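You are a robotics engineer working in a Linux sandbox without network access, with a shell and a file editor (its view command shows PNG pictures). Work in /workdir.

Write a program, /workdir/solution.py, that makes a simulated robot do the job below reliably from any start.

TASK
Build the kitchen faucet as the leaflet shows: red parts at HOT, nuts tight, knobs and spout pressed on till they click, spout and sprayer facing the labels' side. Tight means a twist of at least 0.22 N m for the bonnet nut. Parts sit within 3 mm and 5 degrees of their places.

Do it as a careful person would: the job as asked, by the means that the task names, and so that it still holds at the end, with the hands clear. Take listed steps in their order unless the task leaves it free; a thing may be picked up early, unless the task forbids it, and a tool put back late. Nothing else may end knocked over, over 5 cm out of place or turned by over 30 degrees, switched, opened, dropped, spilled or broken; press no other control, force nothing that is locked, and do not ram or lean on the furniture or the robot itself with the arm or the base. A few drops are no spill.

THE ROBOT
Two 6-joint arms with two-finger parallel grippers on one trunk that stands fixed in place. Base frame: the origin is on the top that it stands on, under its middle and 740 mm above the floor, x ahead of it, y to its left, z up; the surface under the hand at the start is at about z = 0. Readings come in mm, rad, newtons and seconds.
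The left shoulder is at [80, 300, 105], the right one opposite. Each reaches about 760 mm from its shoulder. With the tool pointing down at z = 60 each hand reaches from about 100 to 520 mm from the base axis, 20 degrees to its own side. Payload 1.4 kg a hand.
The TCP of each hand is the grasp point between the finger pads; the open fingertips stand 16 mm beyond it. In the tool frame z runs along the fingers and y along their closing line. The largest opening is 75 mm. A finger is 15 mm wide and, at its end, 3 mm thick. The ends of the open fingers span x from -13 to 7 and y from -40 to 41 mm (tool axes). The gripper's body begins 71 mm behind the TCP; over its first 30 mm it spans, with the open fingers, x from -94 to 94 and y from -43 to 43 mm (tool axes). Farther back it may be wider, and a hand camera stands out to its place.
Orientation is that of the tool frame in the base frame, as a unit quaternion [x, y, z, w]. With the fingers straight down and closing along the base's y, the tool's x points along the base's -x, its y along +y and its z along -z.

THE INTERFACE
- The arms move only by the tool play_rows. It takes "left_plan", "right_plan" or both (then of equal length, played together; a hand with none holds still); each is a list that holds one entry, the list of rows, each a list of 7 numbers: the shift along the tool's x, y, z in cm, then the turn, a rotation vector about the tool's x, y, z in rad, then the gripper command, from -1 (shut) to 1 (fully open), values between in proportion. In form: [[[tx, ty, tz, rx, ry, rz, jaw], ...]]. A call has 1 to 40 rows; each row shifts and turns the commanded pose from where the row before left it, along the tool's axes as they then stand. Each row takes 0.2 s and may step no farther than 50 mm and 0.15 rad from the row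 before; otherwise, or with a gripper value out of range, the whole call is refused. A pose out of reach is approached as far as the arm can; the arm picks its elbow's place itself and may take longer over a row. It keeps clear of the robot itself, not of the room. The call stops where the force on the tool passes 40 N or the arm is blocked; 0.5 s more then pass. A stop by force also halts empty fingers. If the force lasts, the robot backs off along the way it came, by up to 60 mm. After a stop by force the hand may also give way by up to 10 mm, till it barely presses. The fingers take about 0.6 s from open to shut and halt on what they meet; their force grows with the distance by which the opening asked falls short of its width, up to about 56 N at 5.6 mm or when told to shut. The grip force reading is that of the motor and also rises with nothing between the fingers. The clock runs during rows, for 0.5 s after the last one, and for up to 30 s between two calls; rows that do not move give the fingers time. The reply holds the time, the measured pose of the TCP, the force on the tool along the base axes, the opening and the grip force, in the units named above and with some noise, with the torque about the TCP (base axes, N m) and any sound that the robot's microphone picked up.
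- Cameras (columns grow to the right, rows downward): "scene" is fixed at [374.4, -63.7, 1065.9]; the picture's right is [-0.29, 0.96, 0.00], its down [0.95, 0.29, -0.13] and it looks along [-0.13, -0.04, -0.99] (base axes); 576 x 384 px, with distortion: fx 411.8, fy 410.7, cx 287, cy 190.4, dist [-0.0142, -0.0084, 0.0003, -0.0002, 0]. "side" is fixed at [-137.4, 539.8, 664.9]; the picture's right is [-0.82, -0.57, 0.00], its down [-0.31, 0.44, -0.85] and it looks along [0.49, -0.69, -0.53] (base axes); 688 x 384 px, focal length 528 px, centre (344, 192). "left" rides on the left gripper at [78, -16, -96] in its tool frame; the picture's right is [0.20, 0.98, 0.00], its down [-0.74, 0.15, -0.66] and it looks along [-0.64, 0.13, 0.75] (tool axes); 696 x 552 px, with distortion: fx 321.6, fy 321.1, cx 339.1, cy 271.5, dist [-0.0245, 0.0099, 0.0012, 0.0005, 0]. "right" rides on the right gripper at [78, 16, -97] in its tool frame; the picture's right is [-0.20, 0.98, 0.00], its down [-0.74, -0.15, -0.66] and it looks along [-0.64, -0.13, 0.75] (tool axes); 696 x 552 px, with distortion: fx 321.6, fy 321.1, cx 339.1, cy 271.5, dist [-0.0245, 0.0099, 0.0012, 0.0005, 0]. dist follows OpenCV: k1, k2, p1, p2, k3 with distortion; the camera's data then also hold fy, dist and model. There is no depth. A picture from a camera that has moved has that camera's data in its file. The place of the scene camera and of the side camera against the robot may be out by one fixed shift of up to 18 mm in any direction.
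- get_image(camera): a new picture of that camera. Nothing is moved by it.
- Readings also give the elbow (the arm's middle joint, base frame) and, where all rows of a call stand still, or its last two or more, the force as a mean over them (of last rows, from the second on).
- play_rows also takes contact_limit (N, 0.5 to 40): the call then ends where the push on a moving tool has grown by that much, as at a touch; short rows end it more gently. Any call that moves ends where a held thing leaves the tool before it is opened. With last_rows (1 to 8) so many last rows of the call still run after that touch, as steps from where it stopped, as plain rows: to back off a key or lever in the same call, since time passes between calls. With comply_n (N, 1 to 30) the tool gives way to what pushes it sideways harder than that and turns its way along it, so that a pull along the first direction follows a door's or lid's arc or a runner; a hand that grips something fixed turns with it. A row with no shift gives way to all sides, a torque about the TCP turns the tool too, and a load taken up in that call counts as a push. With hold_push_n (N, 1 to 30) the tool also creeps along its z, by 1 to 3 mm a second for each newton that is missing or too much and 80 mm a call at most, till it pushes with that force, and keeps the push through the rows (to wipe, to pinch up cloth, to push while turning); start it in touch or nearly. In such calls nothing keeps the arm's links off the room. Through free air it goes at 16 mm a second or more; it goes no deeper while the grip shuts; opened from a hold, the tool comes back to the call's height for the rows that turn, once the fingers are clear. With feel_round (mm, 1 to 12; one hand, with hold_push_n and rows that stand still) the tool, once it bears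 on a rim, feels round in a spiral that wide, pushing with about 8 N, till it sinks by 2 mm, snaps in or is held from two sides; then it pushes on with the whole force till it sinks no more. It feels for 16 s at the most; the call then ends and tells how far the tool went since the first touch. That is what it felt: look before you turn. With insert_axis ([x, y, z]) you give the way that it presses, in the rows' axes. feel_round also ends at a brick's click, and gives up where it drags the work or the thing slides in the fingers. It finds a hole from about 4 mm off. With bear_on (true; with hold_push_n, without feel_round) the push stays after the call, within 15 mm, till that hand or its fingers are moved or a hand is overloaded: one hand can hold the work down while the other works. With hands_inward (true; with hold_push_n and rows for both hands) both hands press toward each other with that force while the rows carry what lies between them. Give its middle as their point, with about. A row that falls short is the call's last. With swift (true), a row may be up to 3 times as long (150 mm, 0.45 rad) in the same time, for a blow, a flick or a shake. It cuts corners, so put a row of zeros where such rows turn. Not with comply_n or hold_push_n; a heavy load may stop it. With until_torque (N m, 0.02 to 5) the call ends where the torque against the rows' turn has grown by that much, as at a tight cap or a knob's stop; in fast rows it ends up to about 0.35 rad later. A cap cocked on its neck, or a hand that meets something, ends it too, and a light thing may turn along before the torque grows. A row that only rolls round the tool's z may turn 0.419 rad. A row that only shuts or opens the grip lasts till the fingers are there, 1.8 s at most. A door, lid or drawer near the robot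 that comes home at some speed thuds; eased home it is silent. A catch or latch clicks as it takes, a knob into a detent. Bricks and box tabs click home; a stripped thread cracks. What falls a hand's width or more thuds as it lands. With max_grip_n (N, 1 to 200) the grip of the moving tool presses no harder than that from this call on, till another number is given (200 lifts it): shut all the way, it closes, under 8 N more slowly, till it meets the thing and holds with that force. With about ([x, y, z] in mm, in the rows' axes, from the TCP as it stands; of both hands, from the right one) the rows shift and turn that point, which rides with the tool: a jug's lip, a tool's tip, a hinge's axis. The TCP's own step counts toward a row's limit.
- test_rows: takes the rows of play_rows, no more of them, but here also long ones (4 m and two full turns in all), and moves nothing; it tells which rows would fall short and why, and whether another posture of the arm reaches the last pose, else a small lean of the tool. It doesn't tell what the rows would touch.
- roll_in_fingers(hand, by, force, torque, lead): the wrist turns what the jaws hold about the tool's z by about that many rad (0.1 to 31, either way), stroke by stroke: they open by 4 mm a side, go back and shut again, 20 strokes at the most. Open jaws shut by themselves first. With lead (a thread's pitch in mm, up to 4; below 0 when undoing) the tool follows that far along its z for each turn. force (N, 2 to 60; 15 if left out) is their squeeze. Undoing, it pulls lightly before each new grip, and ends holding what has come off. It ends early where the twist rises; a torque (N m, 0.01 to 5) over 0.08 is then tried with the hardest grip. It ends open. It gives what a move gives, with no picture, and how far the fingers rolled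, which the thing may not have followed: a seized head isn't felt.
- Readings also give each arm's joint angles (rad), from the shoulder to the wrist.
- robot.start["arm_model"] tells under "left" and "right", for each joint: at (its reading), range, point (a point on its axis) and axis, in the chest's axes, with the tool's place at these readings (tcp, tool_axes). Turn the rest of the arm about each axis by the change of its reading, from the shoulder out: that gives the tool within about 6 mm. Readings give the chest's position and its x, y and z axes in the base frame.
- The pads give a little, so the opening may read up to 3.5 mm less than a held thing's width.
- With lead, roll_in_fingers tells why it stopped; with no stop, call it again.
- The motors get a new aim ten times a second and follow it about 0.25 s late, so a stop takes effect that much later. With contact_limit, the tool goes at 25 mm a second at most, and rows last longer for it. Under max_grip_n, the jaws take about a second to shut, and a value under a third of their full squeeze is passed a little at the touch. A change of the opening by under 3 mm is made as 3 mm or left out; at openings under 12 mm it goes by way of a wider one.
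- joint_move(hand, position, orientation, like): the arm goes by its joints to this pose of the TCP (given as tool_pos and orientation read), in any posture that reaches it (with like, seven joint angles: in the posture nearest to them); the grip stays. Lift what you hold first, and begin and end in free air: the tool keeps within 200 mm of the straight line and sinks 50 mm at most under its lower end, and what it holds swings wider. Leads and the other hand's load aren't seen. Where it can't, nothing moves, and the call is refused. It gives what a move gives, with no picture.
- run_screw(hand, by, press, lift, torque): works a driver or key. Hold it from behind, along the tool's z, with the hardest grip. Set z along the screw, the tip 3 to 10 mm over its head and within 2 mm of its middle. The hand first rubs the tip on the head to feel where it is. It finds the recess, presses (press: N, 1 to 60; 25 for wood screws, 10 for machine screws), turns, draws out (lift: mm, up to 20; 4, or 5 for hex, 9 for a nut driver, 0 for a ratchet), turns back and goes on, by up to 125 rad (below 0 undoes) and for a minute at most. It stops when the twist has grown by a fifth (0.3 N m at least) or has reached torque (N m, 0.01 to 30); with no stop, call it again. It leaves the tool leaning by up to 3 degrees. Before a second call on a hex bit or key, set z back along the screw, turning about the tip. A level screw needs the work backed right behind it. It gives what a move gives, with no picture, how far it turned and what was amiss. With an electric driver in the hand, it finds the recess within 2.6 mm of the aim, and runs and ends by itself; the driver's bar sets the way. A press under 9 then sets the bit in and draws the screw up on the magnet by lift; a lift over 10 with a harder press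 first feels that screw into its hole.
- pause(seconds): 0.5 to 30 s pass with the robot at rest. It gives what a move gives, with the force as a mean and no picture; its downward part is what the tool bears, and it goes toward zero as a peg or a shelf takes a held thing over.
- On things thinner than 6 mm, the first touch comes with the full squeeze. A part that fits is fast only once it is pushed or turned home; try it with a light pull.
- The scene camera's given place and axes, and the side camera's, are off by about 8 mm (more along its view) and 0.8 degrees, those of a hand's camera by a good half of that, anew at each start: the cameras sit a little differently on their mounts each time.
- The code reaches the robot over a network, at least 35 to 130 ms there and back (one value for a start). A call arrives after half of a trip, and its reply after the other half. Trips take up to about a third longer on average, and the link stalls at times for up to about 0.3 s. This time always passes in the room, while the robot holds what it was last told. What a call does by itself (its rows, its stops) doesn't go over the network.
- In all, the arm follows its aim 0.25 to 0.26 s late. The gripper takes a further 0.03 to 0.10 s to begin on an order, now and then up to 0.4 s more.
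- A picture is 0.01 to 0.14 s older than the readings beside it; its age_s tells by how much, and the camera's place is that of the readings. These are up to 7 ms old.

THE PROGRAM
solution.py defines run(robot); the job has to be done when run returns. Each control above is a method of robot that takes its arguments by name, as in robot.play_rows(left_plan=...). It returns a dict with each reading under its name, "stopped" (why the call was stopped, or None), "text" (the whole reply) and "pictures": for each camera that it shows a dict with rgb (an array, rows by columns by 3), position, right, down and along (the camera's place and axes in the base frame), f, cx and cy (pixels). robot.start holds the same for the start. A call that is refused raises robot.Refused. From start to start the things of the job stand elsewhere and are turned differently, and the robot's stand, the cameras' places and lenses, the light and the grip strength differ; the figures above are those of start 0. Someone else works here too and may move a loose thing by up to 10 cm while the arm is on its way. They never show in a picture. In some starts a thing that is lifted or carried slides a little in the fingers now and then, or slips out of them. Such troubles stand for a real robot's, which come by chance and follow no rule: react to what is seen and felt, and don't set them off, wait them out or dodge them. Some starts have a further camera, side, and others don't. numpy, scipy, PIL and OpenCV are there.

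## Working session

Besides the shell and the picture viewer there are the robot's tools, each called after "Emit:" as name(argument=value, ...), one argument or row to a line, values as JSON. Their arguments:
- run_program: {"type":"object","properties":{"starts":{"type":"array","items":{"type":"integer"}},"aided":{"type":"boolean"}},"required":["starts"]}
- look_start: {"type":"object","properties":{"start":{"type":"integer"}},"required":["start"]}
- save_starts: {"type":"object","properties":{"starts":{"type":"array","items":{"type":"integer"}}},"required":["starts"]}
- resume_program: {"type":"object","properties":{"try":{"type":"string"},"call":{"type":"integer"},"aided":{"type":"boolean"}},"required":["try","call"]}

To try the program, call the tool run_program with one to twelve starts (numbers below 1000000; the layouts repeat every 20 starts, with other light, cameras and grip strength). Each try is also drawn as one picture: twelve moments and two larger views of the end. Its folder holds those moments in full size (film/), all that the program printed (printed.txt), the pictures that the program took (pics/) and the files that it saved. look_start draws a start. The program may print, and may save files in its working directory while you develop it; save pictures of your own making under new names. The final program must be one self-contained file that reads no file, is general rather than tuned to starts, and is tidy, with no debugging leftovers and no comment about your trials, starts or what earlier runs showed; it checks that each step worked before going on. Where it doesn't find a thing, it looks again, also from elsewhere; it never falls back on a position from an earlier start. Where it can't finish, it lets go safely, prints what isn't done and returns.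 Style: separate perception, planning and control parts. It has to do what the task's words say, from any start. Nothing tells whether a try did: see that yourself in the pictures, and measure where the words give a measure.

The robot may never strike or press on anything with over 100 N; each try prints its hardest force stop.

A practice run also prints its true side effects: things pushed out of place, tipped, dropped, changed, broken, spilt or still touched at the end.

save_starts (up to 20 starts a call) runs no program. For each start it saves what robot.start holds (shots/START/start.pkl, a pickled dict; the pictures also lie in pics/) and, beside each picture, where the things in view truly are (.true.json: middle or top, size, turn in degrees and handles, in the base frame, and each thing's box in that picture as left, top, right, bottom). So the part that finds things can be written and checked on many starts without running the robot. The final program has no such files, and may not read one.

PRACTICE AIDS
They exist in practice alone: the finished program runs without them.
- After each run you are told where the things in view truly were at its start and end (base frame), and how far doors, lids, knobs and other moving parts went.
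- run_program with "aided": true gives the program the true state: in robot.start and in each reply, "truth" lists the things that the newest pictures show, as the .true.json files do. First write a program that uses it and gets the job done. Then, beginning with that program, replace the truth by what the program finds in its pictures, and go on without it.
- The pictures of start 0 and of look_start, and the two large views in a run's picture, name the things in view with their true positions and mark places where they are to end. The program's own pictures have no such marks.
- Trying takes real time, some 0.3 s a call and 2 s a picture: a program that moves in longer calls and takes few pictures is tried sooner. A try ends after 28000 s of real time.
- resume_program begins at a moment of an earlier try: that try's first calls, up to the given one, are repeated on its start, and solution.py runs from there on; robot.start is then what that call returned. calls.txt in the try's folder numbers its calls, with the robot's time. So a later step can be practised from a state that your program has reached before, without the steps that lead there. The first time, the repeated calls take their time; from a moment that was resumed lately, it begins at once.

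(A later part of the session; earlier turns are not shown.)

```bash
cd /workdir && cat src/45_parts.py src/50_plan.py
```

```text
# ======================================================================================
# Planning: what the leaflet asks of each part, and how it can be held
# ======================================================================================

YAWS = np.arange(0, 360, 15) * DEG
PITCHES = np.array([-15, 0, 10, 20, 30, 38, 46]) * DEG
BOTH_WAYS = np.array([0.0, np.pi])
PRESS = 32.0
ALL_TURNS = np.array([spin(z=yaw) for yaw in YAWS])
LEANS = np.array([spin(y=angle * DEG) for angle in (0, -9, 9)])

Grip = namedtuple("Grip", "tool aside cost fitting wider", defaults=(0.0, 0.0))


class Grips:
    """Ways to hold a part, each with a cost for either hand, and a further one for fitting the part while held so."""

    def __init__(self, grips):
        self.each, self.tools = grips, np.reshape([grip.tool for grip in grips], (-1, 4, 4))
        self.approaches = np.reshape([grip.tool @ shift(y=grip.aside) for grip in grips], (-1, 4, 4))
        self.costs, self.fitting = (dict(zip(HANDS, np.reshape([np.broadcast_to(grip[k], 2) for grip in grips], (-1, 2)).T))
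                                    for k in (2, 3))


def lean_cost(pitch):
    """A load or a push straight down bends the wrist least when the tool leans by 10 degrees."""
    return 0.35 * ((pitch - 10 * DEG) / (25 * DEG)) ** 2


def level_grips(place, depth, yaws=YAWS, aside=0.0, cost=0.0, pitches=PITCHES):
    """Grips that close level, and reach by a depth past a place on a part. The open jaws come down a little aside."""
    found = []
    for pitch in pitches:
        rise = max(0.0, depth * (np.cos(pitch) - 1) + FINGER_TIP[0] * abs(np.sin(pitch)))
        found += [Grip(pose(place + rise * UP, aim(yaw, pitch)) @ shift(z=depth - FINGER_TIP[2]), aside, cost + lean_cost(pitch))
                  for yaw in yaws]
    return found


def varied(grips, yaws, pitches):
    """The grips, each turned by so many degrees about the part's axis, and about the line between the fingertips."""
    changes = [(spin(z=yaw), pose(FINGER_TIP) @ spin(y=pitch) @ pose(-FINGER_TIP)) for yaw, pitch in lattice([yaws, pitches]) * DEG]
    return [grip._replace(tool=about_part @ grip.tool @ about_tips) for grip in grips for about_part, about_tips in changes]


def plate_grips():
    return [grip for y in np.arange(-75, 76, 25) for aside, height in ((0, 14), (-7.5, 19), (7.5, 19))
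            for grip in level_grips(np.array([0, y, height]), 9, BOTH_WAYS + np.pi / 2, aside, (y / 60) ** 2 + abs(aside) / 8)]


def cartridge_grips():
    """The hand's camera tells a cartridge's yaw best when the lugs stick out to both sides."""
    return [grip for yaw in YAWS for grip in level_grips(42 * UP, 9, [yaw], cost=np.sin(yaw) ** 2)]


def leaning_grips(place, axis, depth, cost):
    """Grips across a round bar that lies in the x-z plane, with the tool leaning out of that plane."""
    found = []
    for pitch, yaw in lattice([np.arange(10, 55, 10) * DEG, [yaw for yaw in YAWS[::2] if abs(np.sin(yaw)) > 0.1]]):
        z = aim(yaw, pitch)[:, 2]
        across = np.cross(z, axis)
        for y in (unit(across), -unit(across)) if np.linalg.norm(across) > 0.4 else ():
            tool = pose(place, np.c_[np.cross(y, z), y, z]) @ shift(z=depth - FINGER_TIP[2])
            found.append(Grip(tool, 0.0, cost + lean_cost(pitch)))
    return found


def grips_all_round(bar, depths, steepest, step):
    """Grips across the z axis of a frame on a part, from all sides, and up to so many degrees from along that axis."""
    pitches = np.arange(-steepest, steepest + 1, step) * DEG
    return [Grip(bar @ grip.tool, 0.0, 0.5 + 0.2 * (max(depths) - depth))
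            for depth in depths for grip in level_grips(np.zeros(3), depth, pitches=pitches)]


def clean_grips(shape, width, grips, up=UP):
    """Those of the grips that touch the shape with the pads alone, and that the open jaws can come down to."""
    tools, fine = np.reshape([grip.tool for grip in grips], (-1, 4, 4)), True
    for hand in HANDS:
        for gap, height, least in ((2, 0, -0.3), (22, 0, 5), (22, 15, 5), (22, 30, 5)):
            centres, radii = gripper_balls(hand, width + gap)
            fine = fine & ((shape.distance(carry(pose(height * up) @ tools, centres), 40) - radii).min(1) > least)
    return [grip for grip, keep in zip(grips, fine) if keep]


def unseen(shape, width, tool):
    """For each hand, the share of a held shape's lower end that its camera can't see."""
    shares = []
    for hand in HANDS:
        camera, (centres, radii) = tool @ CAMERA_MOUNT[hand], gripper_balls(hand, width)
        eye = camera[:3, 3]
        points = lattice([(0, 0), (0,), (0, 15, 30, 45)]) + np.repeat([[-14], [14]], 4, 0) * unit(np.cross(UP, eye))
        local, rays = carry(inverse(camera), points), carry(inverse(tool), np.linspace(points, eye, 60)[:45])
        behind = (np.linalg.norm(rays[:, :, None] - centres, axis=3) < radii + 2).any((0, 2))
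        outside = np.any(np.abs(local[:, :2]) > local[:, 2:] * [1.0, 0.8], 1)
        shares.append(np.mean(behind | outside | shape.hides(points, eye, 0.5)))
    return np.array(shares)


def spout_grips():
    found = []
    for angle in np.arange(15, 100, 15) * DEG:
        place, axis = arc_point(angle), np.array([-np.sin(angle), 0, np.cos(angle)])
        found += level_grips(place, 14, BOTH_WAYS, cost=0.4 * angle) + leaning_grips(place, axis, 14, 0.4 * angle + 0.3)
    return [grip._replace(cost=grip.cost + 2 * unseen(SPOUT, 18, grip.tool)) for grip in clean_grips(SPOUT, 18, found)]


def sprayer_grips():
    on_head = leaning_grips(carry(SPRAYER_HEAD, -15 * UP), SPRAYER_HEAD[:3, 2], 9, 1.5)
    return level_grips(95 * UP, 12, BOTH_WAYS) + clean_grips(SPRAYER, 32, on_head)


Falls = namedtuple("Falls", "rests bars depths steepest step")
Bar = namedtuple("Bar", "frame wider", defaults=(0.0,))


def round_falls(height, depths, top):
    """A round part may land any way up; it is held at a height, or as far from its top."""
    return Falls(ANY_WAY_UP, [Bar(shift(z=height)), Bar(shift(z=top - height) @ spin(x=np.pi))], depths, 90, 6)


CARTRIDGE_FALLS = Falls([ON_SIDE], [Bar(shift(z=43)), Bar(shift(z=10), wider=7.6)], (3, 6), 132, 6)
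SPRAYER_FALLS = Falls(FLAT, [Bar(shift(z=46)), Bar(SPRAYER_HEAD @ shift(z=-23) @ spin(x=np.pi), wider=3.0)], (6, 10), 132, 6)
SPOUT_FALLS = Falls(FLAT, [Bar(shift(z=70)), Bar(shift(z=95)),
                           *[Bar(pose(arc_point(angle)) @ spin(y=-angle)) for angle in np.arange(0, 2.2, 0.5)]], (6, 12), 130, 10)


class Part(Thing):
    """A loose thing with a seat on the body. The fit is close from entry mm above the seat; a skirt reaches lower."""
    SIZE_DOUBT = 0.01

    def __init__(self, name, shape, symmetry, seat, entry, width, newtons, grips, falls, stands=True, skirt=0.0):
        super().__init__(name, shape, symmetry)
        self.seat, self.entry, self.width, self.weight, self.stands = seat, entry, width, newtons, stands
        self.grips, self.falls, self.clear = Grips(grips), falls, entry + skirt + 8
        self.rests, self.most_tilt = (falls.rests, np.pi) if falls else ((), 50 * DEG)
        self.leans = LEANS if falls and stands else LEANS[:1]
        self.finer_grips = Grips(varied(grips, (-5, 0, 5) if falls and stands else (0,), (-5, 0, 5)))
        self.opening, self.parting = min(width + 22, FULL_GAP), width + 10
        self.rise = 20.0 if stands else self.clear
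        self.turns = ALL_TURNS[::round(symmetry / YAWS[1]) or 1]

    def alike(self, frames, rest):
        """The poses, and all that rest in the same way but for a turn about the part's axis."""
        return (frames[:, None] @ (ALL_TURNS if rest == ON_SIDE else self.turns)).reshape(-1, 4, 4)

    def grips_at(self, frame):
        """The usual grips while the part is upright; else those on its bars that come from above."""
        if upright(frame) or not self.falls:
            return self.grips
        up, found = frame[2, :3], []
        for bar, wider in self.falls.bars:
            grips = [grip for grip in grips_all_round(bar, *self.falls[2:])
                     if up @ grip.tool[:3, 2] < -np.cos(55 * DEG) and abs(up @ grip.tool[:3, 1]) < 0.5]
            found += [grip._replace(fitting=np.inf if wider else self.fitting(grip.tool), wider=wider)
                      for grip in clean_grips(self.shape, round(self.width + wider), grips, up)]
        return Grips(found)

    def fitting(self, tool):
        """How hard the part is to fit in a grip: the tool should be steep, and its camera see the part's lower end.
        Held from the side, a flat part may swing in the fingers unnoticed, and a keyed one may be turned out of reach."""
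        lean = np.arccos(np.clip(-tool[2, 2], -1, 1))
        if lean > 80 * DEG:
            return np.inf
        if not self.stands:
            return lean_cost(lean) + 3 * unseen(self.shape, round(self.width), tool)
        awkward = lean > 50 * DEG and (self.symmetry > 0 or self.shape.box[1][2] < self.width / 2)
        return lean_cost(lean) + 2 * (tool[2, 0] > 0.35) + 6 * awkward


class Kit:
    """All the things of the job, with the parts in the leaflet's order."""
    NUT_TRAVEL, NUT_LEAD, SNAP_TRAVEL = 5.7, 1.8 / (2 * np.pi), 2.0

    def __init__(self):
        self.body, self.holder = Thing("body", BODY), Thing("holder", HOLDER, np.pi)
        self.plate = Part("deck plate", PLATE, np.pi, shift(z=44.7), 11.0, 53.5, 1.3, plate_grips(), None, skirt=22.3)
        self.cartridges = [Part(f"{colour} cartridge", cartridge(colour), np.pi, shift(y=y, z=52.7), 25.3, 11.5, 0.3,
                                cartridge_grips(), CARTRIDGE_FALLS) for colour, y in VALVE_Y.items()]
        self.nuts = [Part("bonnet nut", NUT, 0, shift(y=y, z=76.5), 20.5, 33.6, 0.6, level_grips(7 * UP, 4),
                          round_falls(7, [4], 11.5), skirt=9.0) for y in VALVE_Y.values()]
        self.knobs = [Part(f"{colour} knob", knob(colour), 0, shift(y=y, z=90.0), 16.0, 45.6, 0.5, level_grips(18 * UP, 10),
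                           round_falls(18, [10], 35.5)) for colour, y in VALVE_Y.items()]
        self.ring = Part("spout ring", RING, 0, shift(z=70.0), 8.0, 42.2, 0.3, level_grips(7.5 * UP, 4.5),
                         round_falls(7.5, [4.5], 14.6))
        self.spout = Part("spout", SPOUT, 2 * np.pi, shift(z=55.5), 22.5, 18.2, 1.5, spout_grips(), SPOUT_FALLS, stands=False)
        self.sprayer = Part("side sprayer", SPRAYER, 2 * np.pi, shift(y=GUIDE_Y, z=29.6), 28.4, 29.0, 1.0,
                            sprayer_grips(), SPRAYER_FALLS, stands=False)
        self.keyed, self.swivelling = [*self.cartridges, self.sprayer], [self.spout, self.sprayer]
        self.parts = [self.plate, *self.cartridges, *self.nuts, *self.knobs, self.ring, self.spout, self.sprayer]


# ======================================================================================
# Planning: free space, ways through it, and the choice of a hand and a grip
# ======================================================================================

def overview(hand, swing, yaw=35 * DEG, roll=110 * DEG):
    """A posture well above everything, with the camera looking down; the angles count toward the robot's middle."""
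    inward = -SIDE[hand]
    return np.array([inward * swing, -10 * DEG, 85 * DEG, 85 * DEG, np.pi / 2 - inward * yaw, inward * roll])


def parked(hand):
    return overview(hand, -105 * DEG)


def survey_postures(hand, number):
    """Where a hand looks from in a survey; every other survey looks from elsewhere. It ends parked."""
    outward, inward = ((30,), (40, 5, -30, -65)) if hand == "left" else ((-30, 10, 50), (30, -5, -40, -75))
    yaw, roll, offset = ((35, 110, 0), (45, 75, -17))[number % 2]
    return [overview(hand, (swing + offset) * DEG, sign * yaw * DEG, sign * roll * DEG)
            for sign, swings in ((-1, outward), (1, inward)) for swing in swings] + [parked(hand)]


def raised(hand, joints, heights):
    """Postures with the tool straight above where it is, leaning outward no more than the arm demands."""
    tool, axis = tool_pose(hand, joints), np.array([np.sin(joints[0]), -np.cos(joints[0]), 0])
    leans = [turn(axis * lean) @ tool[:3, :3] for lean in np.arange(0, 80, 3) * DEG]
    options = joints_for(hand, np.array([[pose(tool[:3, 3] + height * UP, lean) for lean in leans] for height in heights]))
    merits = np.minimum(joint_room(options), 0.05) - 0.001 * np.arange(len(leans))
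    return [row[merit.argmax()] for row, merit in zip(options, merits) if merit.max() > -0.04] or [joints]


def hubs(joints):
    """Postures high over the table, at the swing and roll of the given one."""
    return [np.r_[joints[0], np.array(middle) * DEG, joints[5]] for middle in ((8, 85, 60, 90), (-10, 85, 80, 90))]


class Space:
    """What stands in the way of one arm, as things are now and with the other arm parked."""
    FAR = 40.0

    def __init__(self, world, hand, without=()):
        self.world, self.hand = world, hand
        self.obstacles = [(KEEP_OUT, np.eye(4))] + [(thing.shape, inverse(world.frame(thing))) for thing in world.things
                                                    if thing.parent not in HANDS and thing not in without]
        self.other_arm = cKDTree(arm_balls(OTHER[hand], parked(OTHER[hand]), FULL_GAP)[0][:len(LINK_PLACES)])

    def rooms(self, joints, gap, load=None):
        """For each of many postures the room to each known obstacle, and to the clutter as it may be and likely is."""
        postures = Posture(self.hand, joints)
        centres, radii = self.world.balls(postures, gap)
        if load:
            centres = np.concatenate([centres, carry(self.world.tool(postures) @ self.world.seat(load), load.points)], 1)
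            radii = np.r_[radii, np.full(len(load.points), 2.0)]
        distances = [shape.distance(carry(inward, centres), self.FAR + radii.max()) for shape, inward in self.obstacles]
        distances += [centres[..., 2], self.other_arm.query(centres, distance_upper_bound=150)[0] - 50]
        shoulder, elbow = np.moveaxis(links(self.hand, joints)[0][:, :2, None], 1, 0)
        share = np.clip(np.sum((centres - shoulder) * (elbow - shoulder), -1, keepdims=True) / UPPER_ARM ** 2, 0, 1)
        distances.append(np.linalg.norm(centres - shoulder - share * (elbow - shoulder), axis=-1) - 50)
        distances[-1][:, :len(LINK_PLACES)] = np.inf
        rooms = np.minimum((np.array(distances + self.world.clutter.distances(centres)) - radii).min(2), self.FAR)
        return rooms[:-2], rooms[-2], rooms[-1]

    def crowding(self, joints, gap, scale, load=None):
        """For each of many postures how near it comes to things, fading over a scale in mm; and its least room.
        Too little room to the robot itself counts less there: that has a margin, and the robot keeps clear by itself."""
        known, possible, likely = self.rooms(joints, gap, load)
        rooms = np.vstack([known, np.maximum(possible, -scale) + 2 * scale, np.maximum(likely, -2 * scale)])
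        known[[0, -1]] = np.maximum(known[[0, -1]], known[[0, -1]] / 3)
        return np.sum(np.exp(-rooms / scale), 0), known.min(0), likely

    def stroke_costs(self, tools, rise, gap, push=0.0, caution=1.0):
        """The cost of moving straight up and down over each of many poses of the tool; infinite where it can't be."""
        def costs_of(some):
            joints = self.world.readings_for(self.hand, np.array([shift(z=height) @ some for height in np.linspace(0, rise, 3)]))
            pressing = joints[0] + give(self.hand, joints[0], -push * UP, np.zeros(3))
            reserve = np.minimum(joint_room(joints).min(0), joint_room(pressing) + 0.02)
            found, fine = np.full(len(some), np.inf), reserve > -0.005
            if fine.any():
                crowding, room, _ = (part.reshape(3, -1) for part in self.crowding(joints[:, fine].reshape(-1, 6), gap, 6.0))
                risky = (reserve[fine] < 0.03) | (room.min(0) < 1.5)
                total = crowding.max(0) + caution * np.exp(-reserve[fine] / 0.07) + 6 * risky
                found[fine] = np.where(room.min(0) > -2, total, np.inf)
            return found

        centres, radii = gripper_balls(self.hand, round(gap))
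        costs, likely = np.full(tools.shape[:-2], np.inf), tools[..., 2, 2] < -0.15
        for centre, radius in zip(centres[radii > 12], radii[radii > 12]):
            likely &= tools[..., 2, :3] @ centre + tools[..., 2, 3] > radius - 2
        if likely.any():
            first, back = kinds(tools[likely].reshape(-1, 16))
            batches = np.array_split(tools[likely][first], len(first) // 500 + 1)
            costs[likely] = np.concatenate([costs_of(batch) for batch in batches])[back]
        return costs

    def hidden(self, points, tools):
        """For each of many poses of the tool, the share of some points that things hide from the hand's camera."""
        eyes = np.repeat((tools @ CAMERA_MOUNT[self.hand])[:, :3, 3], len(points), 0)
        points = np.tile(points, (len(tools), 1))
        behind = [shape.hides(carry(inward, points), carry(inward, eyes)) for shape, inward in self.obstacles[1:]]
        return np.any(behind, 0).reshape(len(tools), -1).mean(1)

    def leg(self, start, end, gap):
        """The cost and the least room of going from one posture to another by the joints."""
        ends = carry(tool_pose(self.hand, np.linspace(start, end, 5)), np.array([[0, 0, 15], [90, 0, -100], [-90, 0, -90]]))
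        length = np.linalg.norm(np.diff(ends, axis=0), axis=2).sum(0).max()
        crowding, room, likely = self.crowding(np.linspace(start, end, int(length / 20) + 3), gap, 9.0,
                                               self.world.held_by(self.hand))
        least = min(room[1:-1].min(), likely[1:-1].min() + 15)
        return 40 + length * (1 + 25 * crowding.mean()) + 600 * np.exp(-least / 3), least

    def way_out(self, load):
        """The sideways shift over the table after which a held thing can be lifted without catching anywhere."""
        shifts = np.vstack([np.zeros(3), ring_of(10, 0, 5.3)[0], ring_of(20, 0, 10.5)[0]])
        stages = [(0.5, 0), (1, 0), (1, 10), (1, 20), (1, 35)]
        tools = np.array([[pose(share * way + height * UP) for way in shifts] for share, height in stages])
        joints = self.world.readings_for(self.hand, tools @ self.world.frame(self.hand))
        rooms = self.rooms(np.nan_to_num(joints).reshape(-1, 6), self.world.gaps[self.hand], load)[0]
        costs = np.exp(-rooms / 3).sum(0).reshape(len(stages), -1).sum(0) + 0.03 * np.linalg.norm(shifts, axis=1)
        return shifts[np.argmin(costs + 100 * (joint_room(joints[:-1]).min(0) < 0))]

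    def route(self, goal, gap):
        """A way to a posture, as pairs of a posture and the least room on the way to it."""
        start, heights = self.world.joints(self.hand), (30, 65, 110, 170, 240)
        nodes = [start, goal] + [node for end in (start, goal) for node in raised(self.hand, end, heights) + hubs(end)]
        places = tool_pose(self.hand, np.array(nodes))[:, :3, 3]
        costs, rooms = 40 + 2 * np.linalg.norm(places[:, None] - places, axis=2), {}
        while True:
            before, way = dijkstra(costs, indices=0, return_predecessors=True)[1], [1]
            while way[0]:
                way.insert(0, before[way[0]])
            legs = list(zip(way, way[1:]))
            if all(leg in rooms for leg in legs):
                return [(nodes[b], rooms[a, b]) for a, b in legs]
            for a, b in legs:
                if (a, b) not in rooms:
                    costs[a, b], rooms[a, b] = self.leg(nodes[a], nodes[b], gap)


Choice = namedtuple("Choice", "cost hand grip goal", defaults=(np.inf, None, None, None))
Goals = namedtuple("Goals", "parent frames costs", defaults=(0.0,))


def cheapest(choices):
    return min(choices, key=lambda choice: choice.cost, default=Choice())


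class Planner:
    """Chooses hands, grips and places."""

    def __init__(self, world):
        self.world, self.tried, self.shunned = world, None, []

    def shun(self):
        """Notes that the grip tried last has led to a mishap."""
        self.shunned, self.tried = self.shunned + [self.tried] * (self.tried is not None), None

    def taking_costs(self, hand, part, grips, frames, rise, push=0.0):
        """The cost of each grip on a part at one or many poses. Grips like one that failed cost more."""
        tools = frames[..., None, :, :] @ grips.approaches
        costs = grips.costs[hand] + Space(self.world, hand, [part]).stroke_costs(tools, rise, part.opening, push)
        for number, tool in enumerate(tool for which, thing, tool in self.shunned if (which, thing) == (hand, part)):
            costs += (1 + number) * np.exp(-np.sum(((tools - tool) * [1, 1, 1, 0.02]) ** 2, (-2, -1)) / 0.3)
        return costs + 0.1 * np.linalg.norm((tools - self.world.frame(hand))[..., :3, :3], axis=(-2, -1)) ** 0.5

    def placing_costs(self, hand, part, tools, goals):
        """For each of the tool's poses on a part the cost of reaching each goal, in each lean that is allowed there."""
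        leans = LEANS[:1] if goals.parent else part.leans
        tools = (self.world.frame(goals.parent) @ goals.frames)[:, None] @ tools[:, None, None] @ leans
        costs = Space(self.world, hand, [part]).stroke_costs(tools, part.clear, part.parting, caution=1 if part.stands else 4)
        return costs + np.reshape(goals.costs, (-1, 1)) + 1.5 * (np.arange(len(leans)) > 0)

    def carrying_costs(self, hand, part, grips, frames, goals):
        """The cost of each grip for taking a part from one or many poses to the handiest of the goals."""
        costs = self.taking_costs(hand, part, grips, frames, part.rise) + (grips.fitting[hand] if goals.parent else 0.0)
        least, placing = np.min(np.atleast_2d(costs), 0), np.full(costs.shape[-1], np.inf)
        best = np.argsort(least)[:min(np.isfinite(least).sum(), 250)]
        if len(best):
            first, back = kinds(grips.tools[best].reshape(-1, 16) if part.symmetry else grips.tools[best, 2])
            placing[best] = self.placing_costs(hand, part, grips.tools[best[first]], goals).min((1, 2))[back]
        return costs + placing

    def carrying(self, part, goals):
        """The best way to take a part from where it is to one of the goals; in a tight spot, from a finer choice."""
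        frame, choices = self.world.frame(part), []
        for grips in [part.grips_at(frame)] + [part.finer_grips] * bool(upright(frame)):
            for hand in HANDS if grips.each and cheapest(choices).cost > 7 else ():
                tools = shift(z=30) @ frame @ grips.approaches
                hidden = Space(self.world, hand, [part]).hidden(carry(frame, part.points[:8]), tools)
                costs = self.carrying_costs(hand, part, grips, frame, goals) + 2 * hidden ** 2
                choices.append(Choice(costs.min(), hand, grips.each[costs.argmin()]))
        return cheapest(choices)

    def pressing(self, part):
        """The best way to hold a seated part for pressing it home: upright and near its axis."""
        grips, frame = part.grips, self.world.frame(part)
        extra = np.sum((grips.tools[:, :2, 3] / 12) ** 2, 1) + lean_cost(np.arccos(-grips.tools[:, 2, 2]))
        return cheapest(Choice(cost, hand, grip) for hand in HANDS
                        for cost, grip in zip(self.taking_costs(hand, part, grips, frame, 12.0, PRESS) + extra, grips.each))

    def turning(self, part, frame, angle):
        """The best way to turn a seated part by as much of an angle as one stroke can; the goal is that much."""
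        angles, choices = np.linspace(0, angle, int(np.ceil(abs(angle) / YAWS[1] - 0.01)) + 1), []
        for hand in HANDS:
            costs = self.taking_costs(hand, part, part.grips, frame @ np.array([spin(z=yaw) for yaw in angles]), 8.0)
            totals = np.maximum.accumulate(costs, 0)[1:] + 0.8 * angle / angles[1:, None]
            step, grip = np.unravel_index(totals.argmin(), totals.shape)
            choices.append(Choice(totals[step, grip], hand, part.grips.each[grip], angles[step + 1]))
        return cheapest(choices)

    def viewing(self, place, distance, eyes):
        """The best way to look at a place from nearby, and from elsewhere than some eyes; the goal is the tool's pose."""
        ways, choices = lattice([YAWS, np.arange(0, 70, 10) * DEG, [0.0, 50.0, 110.0]]), []
        tools = np.array([pose(place, aim(yaw, pitch)) @ shift(z=-distance - more) for yaw, pitch, more in ways])
        for hand in HANDS:
            costs = Space(self.world, hand).stroke_costs(tools, 0.0, FULL_GAP) + lean_cost(ways[:, 1]) + ways[:, 2] / 40
            for eye in eyes:
                costs += 3 * np.exp(-np.sum(((tools @ CAMERA_MOUNT[hand])[:, :3, 3] - eye) ** 2, 1) / 100 ** 2)
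            choices.append(Choice(costs.min(), hand, None, tools[costs.argmin()]))
        return cheapest(choices)

    def table_spots(self, part, rest, near):
        """Free poses of a part on the table in one of its rests, by preference near a place."""
        yaws = np.arange(0, part.period(rest) or DEG, 45 * DEG)
        places = lattice([np.arange(120.0, 460, 20), np.arange(-300.0, 301, 20), yaws])
        frames = pose_array(places * [1, 1, 0], about_axis(2, places[:, 2])) @ resting(part.shape, rest)
        points = carry(frames, part.points[:30])
        rooms = [shape.distance(carry(inward, points), 70) for shape, inward in Space(self.world, HANDS[0], [part]).obstacles]
        rooms = np.min(rooms + self.world.clutter.distances(points), (0, 2))
        merits = np.where(rooms > 15, rooms - 0.15 * np.linalg.norm(places[:, :2] - near, axis=1), -np.inf)
        return frames[spread_out(places, merits, [45, 45, 0.5], 4 + 4 * len(yaws))]

    def stopovers(self, part, goals):
        """Places on the table where a part can be taken anew, each with the cost of going on to one of the goals.
        A fallen part may also be laid down again, at worst just as it lies."""
        frames, costs, rests = [np.zeros((0, 4, 4))], [np.zeros(0)], {UPRIGHT: 0.0} if part.stands else {}
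        if not upright(self.world.frame(part)):
            rests |= {rest_of(self.world.frame(part)): 6.0} | {rest: 0.0 for rest in part.rests if rest != UPSIDE_DOWN}
        for rest, extra in rests.items():
            if len(spots := self.table_spots(part, rest, (240, 0))):
                grips = part.grips_at(spots[0])
                each = [self.carrying_costs(hand, part, grips, spots, goals) for hand in HANDS]
                onward = extra + np.min(each, (0, 2), initial=np.inf)
                frames.append(part.alike(spots[np.isfinite(onward)], rest))
                costs.append(np.repeat(onward[np.isfinite(onward)], len(part.alike(spots[:1], rest))))
        return Goals(None, np.vstack(frames), np.concatenate(costs))

    def holder_places(self, part, holder, holes, origins):
        """Poses of a part in free holes of the holder. The holder topples unless the part's middle lies over it, or
        the part stands as it did in its own hole. Origins are the poses on the holder that parts were drawn from."""
        def overhang(frames):
            return holder.shape.distance(carry(frames, part.shape.middle[None])[:, 0] * [1, 1, 0] + UP, 60)

        frames = inverse(self.world.frame(holder)) @ np.vstack([hole @ ALL_TURNS for hole in holes])
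        allowed = np.full(len(frames), 10.0)
        for owner, origin in origins.items():
            same = np.linalg.norm((frames - origin)[:, :2, 3], axis=1) < 25
            allowed[same] = max(overhang(origin[None])[0] + 2, 10) if owner is part else -np.inf
        points = carry(self.world.frame(holder) @ frames, part.points)
        rooms = [shape.distance(carry(inward, points)) for shape, inward in Space(self.world, HANDS[0], [part, holder]).obstacles]
        fine = (overhang(frames) < allowed) & (np.min(rooms, (0, 2)) > 8)
        return Goals(holder, frames, np.where(fine, 0.1 * np.maximum(overhang(frames), 0), np.inf))

    def resting_places(self, part):
        """Places on the table that are handy for a held part. It had best stand firm; at worst it leans as it is held."""
        frame, rests = self.world.frame(part), (UPRIGHT, *part.rests)
        groups = [part.alike(self.table_spots(part, rest, frame[:2, 3]), rest) for rest in rests]
        as_held = self.table_spots(part, rest_of(frame), frame[:2, 3])
        groups += [as_held, shift(z=12) @ as_held]
        costs = np.repeat([4.0 * ((rest == UPRIGHT) != part.stands) for rest in rests] + [15, 25], [len(group) for group in groups])
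        return Goals(None, np.vstack(groups), costs + np.linalg.norm((np.vstack(groups) - frame)[:, :3], axis=(1, 2)) / 200)
```

```bash
cd /workdir && cat src/00_head.py src/20_kit.py src/60_arm.py; cat tmp/devsol.py; cat build.py
```

```text
"""Builds the kitchen faucet with a two-armed robot.

Sections: geometry, the models of the kit and the robot, perception, planning, control, the job.
Lengths are in mm and angles in rad; a pose is a 4 x 4 matrix.
"""
import functools
from collections import namedtuple

import cv2
import numpy as np
from scipy import ndimage
from scipy.linalg import block_diag
from scipy.sparse.csgraph import dijkstra
from scipy.spatial import cKDTree
from scipy.spatial.transform import Rotation



# ======================================================================================
# The kit. The body's frame lies on the table under the middle socket; +y is HOT, the labels face -x.
# ======================================================================================

STONE_TOP, SOCKET_TOP, GUIDE_TOP = 43.7, 78.0, 58.0
VALVE_Y = {"red": 101.6, "blue": -101.6}
GUIDE_Y = -172.1


def socket(y):
    return Lathe([(0, STONE_TOP), (13.3, STONE_TOP), (13.3, 77.2), (12.5, SOCKET_TOP), (11, SOCKET_TOP), (10.2, 77.2),
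                  (10.2, 52), (0, 52)], "brass", shift(y=y))


def cartridge(colour):
    return Shape(Lathe([(0, 0), (9.8, 0), (9.8, 25.5), (0, 25.5)], colour),
                 Slab((-1.9, 1.9), (-12.7, 12.7), (21, 25.3), colour),
                 Lathe([(0, 25.4), (5.9, 25.4), (5.9, 51.8), (4.8, 53.3), (0, 53.3)], "brass"))


def knob(colour):
    return Shape(Lathe([(8.2, -0.4), (17.3, -0.4), (17.4, 0.1), (21.3, 1.5), (23.6, 5.9), (23.8, 27.2), (22.5, 32.9),
                        (18.9, 33.2), (0, 33.2), (0, 24), (6, 24), (6, 1.8), (8.1, 0.1)], "white"),
                 Lathe([(0, 33), (18.9, 33), (18.8, 33.9), (0, 36)], colour))


def arc_point(angle):
    """A point in the middle of the spout's arc, counted from the top of its riser."""
    return np.array([60 * (np.cos(angle) - 1), 0.0, 118 + 60 * np.sin(angle)])


def gooseneck():
    return Tube([(0, 0, 51), *map(arc_point, np.linspace(0, np.pi, 19)), (-120, 0, 114)], 9.4, "chrome")


BODY = Shape(Slab((-42, 42), (-205, 140), (24.4, STONE_TOP), "stone"),
             socket(0), *map(socket, VALVE_Y.values()),
             Lathe([(11, STONE_TOP), (20.9, STONE_TOP), (17, GUIDE_TOP), (13.4, GUIDE_TOP), (11, 54)], "chrome",
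                   shift(y=GUIDE_Y)),
             *[Slab((-42.1, -41), (y - 20, y + 20), (26.7, 40.9), colour) for colour, y in VALVE_Y.items()],
             rough=[Slab((-6.5, 6.5), (-90, 90), (STONE_TOP, 56), "brass"),
                    *[Slab((-40, 40), (y - 15, y + 15), (0, 24.4), None) for y in (-135, 115)],
                    *[Slab((-62, 62), (y - 12, y + 12), (0, 5), None) for y in (-135, 115)]])
PLATE = Shape(Slab((-26.8, 26.8), (-129, 129), (0, 24.4), "chrome", 14, [(0, y, 14.3) for y in (-101.6, 0, 101.6)]))
NUT = Shape(Lathe([(13.5, 0), (17.2, 0), (17.2, 11), (16.9, 11.5), (6.6, 11.5), (6.6, 9), (13.5, 9)], "brass"))
RING = Shape(Lathe([(14.1, 0), (21.6, 0), (22, 8.3), (17.9, 14.6), (14.1, 14.6)], "chrome"))
SPOUT = Shape(Lathe([(0, 0), (9.8, 0), (9.8, 24.5), (0, 24.5)], "brass"),
              Lathe([(0, 24.5), (13.2, 24.5), (13.2, 43.7), (9.7, 50.5), (0, 50.5)], "chrome"), gooseneck(),
              Lathe([(0, 103), (11, 103), (11, 118), (0, 118)], "chrome", shift(x=-120)))
SPRAYER_HEAD = shift(z=104.2) @ spin(y=79 * DEG)
SPRAYER = Shape(Lathe([(0, 0), (10.1, 0), (10.1, 28.4), (15, 28.4), (15, 33.9), (13.2, 39.8), (14.5, 101), (0, 101)],
                      "black"),
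                Lathe([(0, -27.4), (16.7, -27.4), (12.5, 12.5), (0, 12.5)], "black", SPRAYER_HEAD),
                Slab((15, 18.2), (-4.9, 4.9), (61.3, 104.7), "chrome"))
HOLDER_HOLE, HOLDER_FLOOR = 55.0, 6.5
HOLDER = Shape(Slab((-35, 35), (-85, 85), (0, 29.5), "wood", 0, [(0, y, 11.2) for y in (-HOLDER_HOLE, HOLDER_HOLE)]))


UPRIGHT, ON_SIDE, UPSIDE_DOWN = (0, 0), (0, 90), (0, 180)
ANY_WAY_UP, FLAT = (ON_SIDE, UPSIDE_DOWN), ((90, 0), (-90, 0))


def rest_of(frame):
    return tuple(turn_vector(frame[:3, :3]) / DEG)


@functools.cache
def resting(shape, rest):
    """The pose of a shape on the table at the origin. A rest is a turn from upright, as a vector in degrees."""
    frame = spin(*np.multiply(rest, DEG))
    place = np.r_[carry(frame, shape.middle)[:2], carry(frame, shape.skin(2.0))[:, 2].min()]
    return frame if rest == UPRIGHT else pose(-place) @ frame


# ======================================================================================
# Control: one arm
# ======================================================================================

NO_FORCE = np.zeros(3)


class Mishap(Exception):
    """A step did not go as it should."""


TROUBLES = (Mishap, ArithmeticError, LookupError, ValueError)


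def between(start, end, stride):
    """Poses on the straight way to the end, a row apart."""
    change = difference(end, start)
    count = int(np.ceil(max(np.linalg.norm(change[:3]) / stride, np.linalg.norm(change[3:]) / 0.14, 1e-6)))
    return [nudged(start, change * (k + 1) / count) for k in range(count)]


class Arm:
    """Turns true poses into rows, allowing for the joints' softness and friction, and keeps the world up to date."""
    WIGGLE = np.outer([16, -13, 10, -7, 4, -2, 0], [1, 1, -1, 1, 1, 1]) * 1e-3
    DRAG = np.array([3, 6, 8, 7, 4, 3]) * 1e-3
    TOUCH = 7.0

    def __init__(self, robot, world, hand):
        self.robot, self.world, self.hand = robot, world, hand
        self.command, self.opening, self.reply = self.reading(), FULL_GAP, robot.start
        self.trim, self.borne, self.snapped, self.adrift = np.zeros(6), 0.0, False, True

    def reading(self):
        return tool_pose(self.hand, self.world.joints(self.hand))

    def pose(self):
        return self.world.frame(self.hand)

    def gap(self):
        return self.world.gaps[self.hand]

    def holds(self, part):
        return self.opening == 0 and -6 < self.gap() - part.width < 10

    def biased(self, joints, force=NO_FORCE):
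        """The angles to ask for, so that the joints rest at these, bearing the load and pressing it with a force."""
        load = self.world.held_by(self.hand)
        seat, middle = (self.world.seat(load), load.shape.middle) if load else (np.eye(4), np.zeros(3))
        return (joints + self.trim + give(self.hand, joints, self.borne * UP, carry(seat, middle))
                + give(self.hand, joints, force, seat[:3, 3]))

    def miss(self, target):
        return self.readings_for(target) - self.world.joints(self.hand)

    def readings_for(self, targets):
        joints = self.world.readings_for(self.hand, targets)
        if not np.isfinite(joints).all():
            raise Mishap("a pose is out of reach")
        return joints

    def aims(self, joints):
        """The poses to command for one or many sets of joint angles."""
        return tool_pose(self.hand, np.clip(joints, JOINT_LOW + 0.002, JOINT_HIGH - 0.002))

    def call(self, control, **arguments):
        try:
            self.reply = control(**arguments)
        except self.robot.Refused as refusal:
            raise Mishap(f"a move was refused: {refusal}") from refusal
        self.world.read(self.reply)
        self.snapped |= "snap" in self.reply["text"]
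        self.adrift = self.adrift or bool(self.reply["stopped"]) or "out of reach" in self.reply["text"]
        return self.reply["text"]

    def play(self, poses, **options):
        """Sends commanded poses as rows. Tells whether they ran to the end, and not into a limit that was asked for."""
        jaw = float(np.clip(2 * self.opening / FULL_GAP - 1, -1, 1))
        poses = [step for a, b in zip([self.command, *poses], poses) for step in between(a, b, 48.0)]
        for first in range(0, len(poses), 40):
            way = [self.command] + poses[first:first + 40]
            steps = [inverse(a) @ b for a, b in zip(way, way[1:])]
            rows = [[*map(float, step[:3, 3] / 10), *map(float, turn_vector(step[:3, :3])), jaw] for step in steps]
            text = self.call(self.robot.play_rows, **{self.hand + "_plan": [rows]}, **options)
            self.command = way[-1]
            if "on the row's line" in text:
                passed = [p for a, b in zip(way, way[1:]) for p in between(a, b, 0.25)]
                self.command = min(passed, key=lambda p: np.linalg.norm((p - self.reading())[:3, 3]))
            elif self.reply["stopped"]:
                self.command = self.reading()
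            if self.reply["stopped"]:
                if "asked" not in text:
                    raise Mishap(self.reply["stopped"])
                return False
        return True

    def anchor(self):
        """After a stop of either arm the commanded pose is known only roughly; a joint move to the spot sets it anew."""
        if self.adrift:
            here, self.adrift = self.aims(self.biased(self.world.joints(self.hand))), False
            self.call(self.robot.joint_move, hand=self.hand, position=here[:3, 3].tolist(),
                      orientation=Rotation.from_matrix(here[:3, :3]).as_quat().tolist(),
                      like=list(self.reply[self.hand + "_joint angles"]))
            self.command = here

    def follow(self, postures, strides=None):
        """Goes through postures by the joints, starting and ending each leg gently."""
        self.trim = np.zeros(6)
        self.anchor()
        ends, poses = [joints_for(self.hand, self.command)] + [self.biased(joints) for joints in postures], []
        for start, end, stride in zip(ends, ends[1:], strides or [45.0] * len(postures)):
            fine = tool_pose(self.hand, np.linspace(start, end, 21))
            steps = np.array([difference(b, a) for a, b in zip(fine, fine[1:])])
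            rows = 20 * np.max([np.linalg.norm(steps[:, :3], axis=1), 320 * np.linalg.norm(steps[:, 3:], axis=1)]) / stride
            paces = np.cumsum([0.5] + [1.0] * max(0, int(np.ceil(rows - 0.75))) + [0.25])
            poses += list(self.aims(start + np.outer(paces / paces[-1], end - start)))
        self.play(poses)
        self.adrift |= np.allclose(postures[-1], parked(self.hand))

    def trace(self, targets, force=NO_FORCE, **options):
        """Goes through true poses, a row each, leading the joints against their friction."""
        joints = self.readings_for(np.array(targets))
        moves = joints - np.vstack([self.world.joints(self.hand), joints[:-1]])
        leads = self.DRAG * np.clip(moves * min(len(joints), 5) / 0.02, -1, 1)
        return self.play(list(self.aims(self.biased(joints, force) + leads)), **options)

    def line(self, target, stride=15.0, force=NO_FORCE, **options):
        return self.trace(between(self.pose(), target, stride), force, **options)

    def drag(self, way):
        """Slides the held thing over the table; tells whether it came. Under an edge it jams unless the wrist is led."""
        target = pose(way) @ self.pose()
        for pull in (0, 4, 6, 9, 13):
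            self.line(target, 4.0, pull * unit(way))
            self.bear_down(0.0)
            if (target - self.pose())[:3, 3] @ unit(way) < 4:
                return True
        return False

    def feel_to(self, target, slack=2.5):
        """Goes straight toward a true pose until something is in the way; gives the distance that is left."""
        left, arrived = np.inf, False
        while True:
            if arrived:
                farther = self.aims(joints_for(self.hand, self.command) + 0.8 * self.miss(target))
                self.play(between(self.command, farther, 8.0), contact_limit=self.TOUCH)
            else:
                arrived = self.line(target, 8.0, contact_limit=self.TOUCH)
            before, left = left, np.linalg.norm((self.pose() - target)[:3, 3])
            if left < slack or before - left < 1:
                return left

    def settle(self, target, tolerance=1.0):
        """Comes to rest at a true pose in free air. A fading wiggle frees the joints from their friction."""
        for number in range(3):
            self.anchor()
            if np.linalg.norm(difference(self.pose(), target) * [1, 1, 0.4, 50, 50, 50]) < tolerance:
                break
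            self.play(list(self.aims(self.biased(self.readings_for(target)) + self.WIGGLE)))
            miss = self.miss(target)
            if number == 0 and np.abs(miss).max() > 0.012:
                self.adrift = True
            else:
                self.trim = np.clip(self.trim + 0.8 * miss - 0.5 * np.clip(miss, -0.004, 0.004), -0.012, 0.012)

    def bear_down(self, push):
        """Stays where it is and pushes straight down; with no push, it takes the strain off the joints."""
        self.trim = np.zeros(6)
        self.play(between(self.command, self.aims(self.biased(self.world.joints(self.hand), -push * UP)), 8.0))

    def set_opening(self, opening, force=200.0):
        self.opening = opening
        self.play([self.command], max_grip_n=force)
        if opening:
            self.anchor()

    def picture(self):
        return self.robot.get_image(camera=self.hand)["pictures"][self.hand]

    def look(self):
        return self.world.view(self.hand, self.picture())
import sys; sys.path.insert(0,'/workdir/dev')
from dbg import *
def run(robot):
    drive(robot)
import glob,sys
src=''.join(open(f).read() for f in sorted(glob.glob('/workdir/src/*.py'))).rstrip()+'\n'
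open('/workdir/dev/lib.py','w').write(src)
if len(sys.argv)>1 and sys.argv[1]=='final': open('/workdir/solution.py','w').write(src)
```

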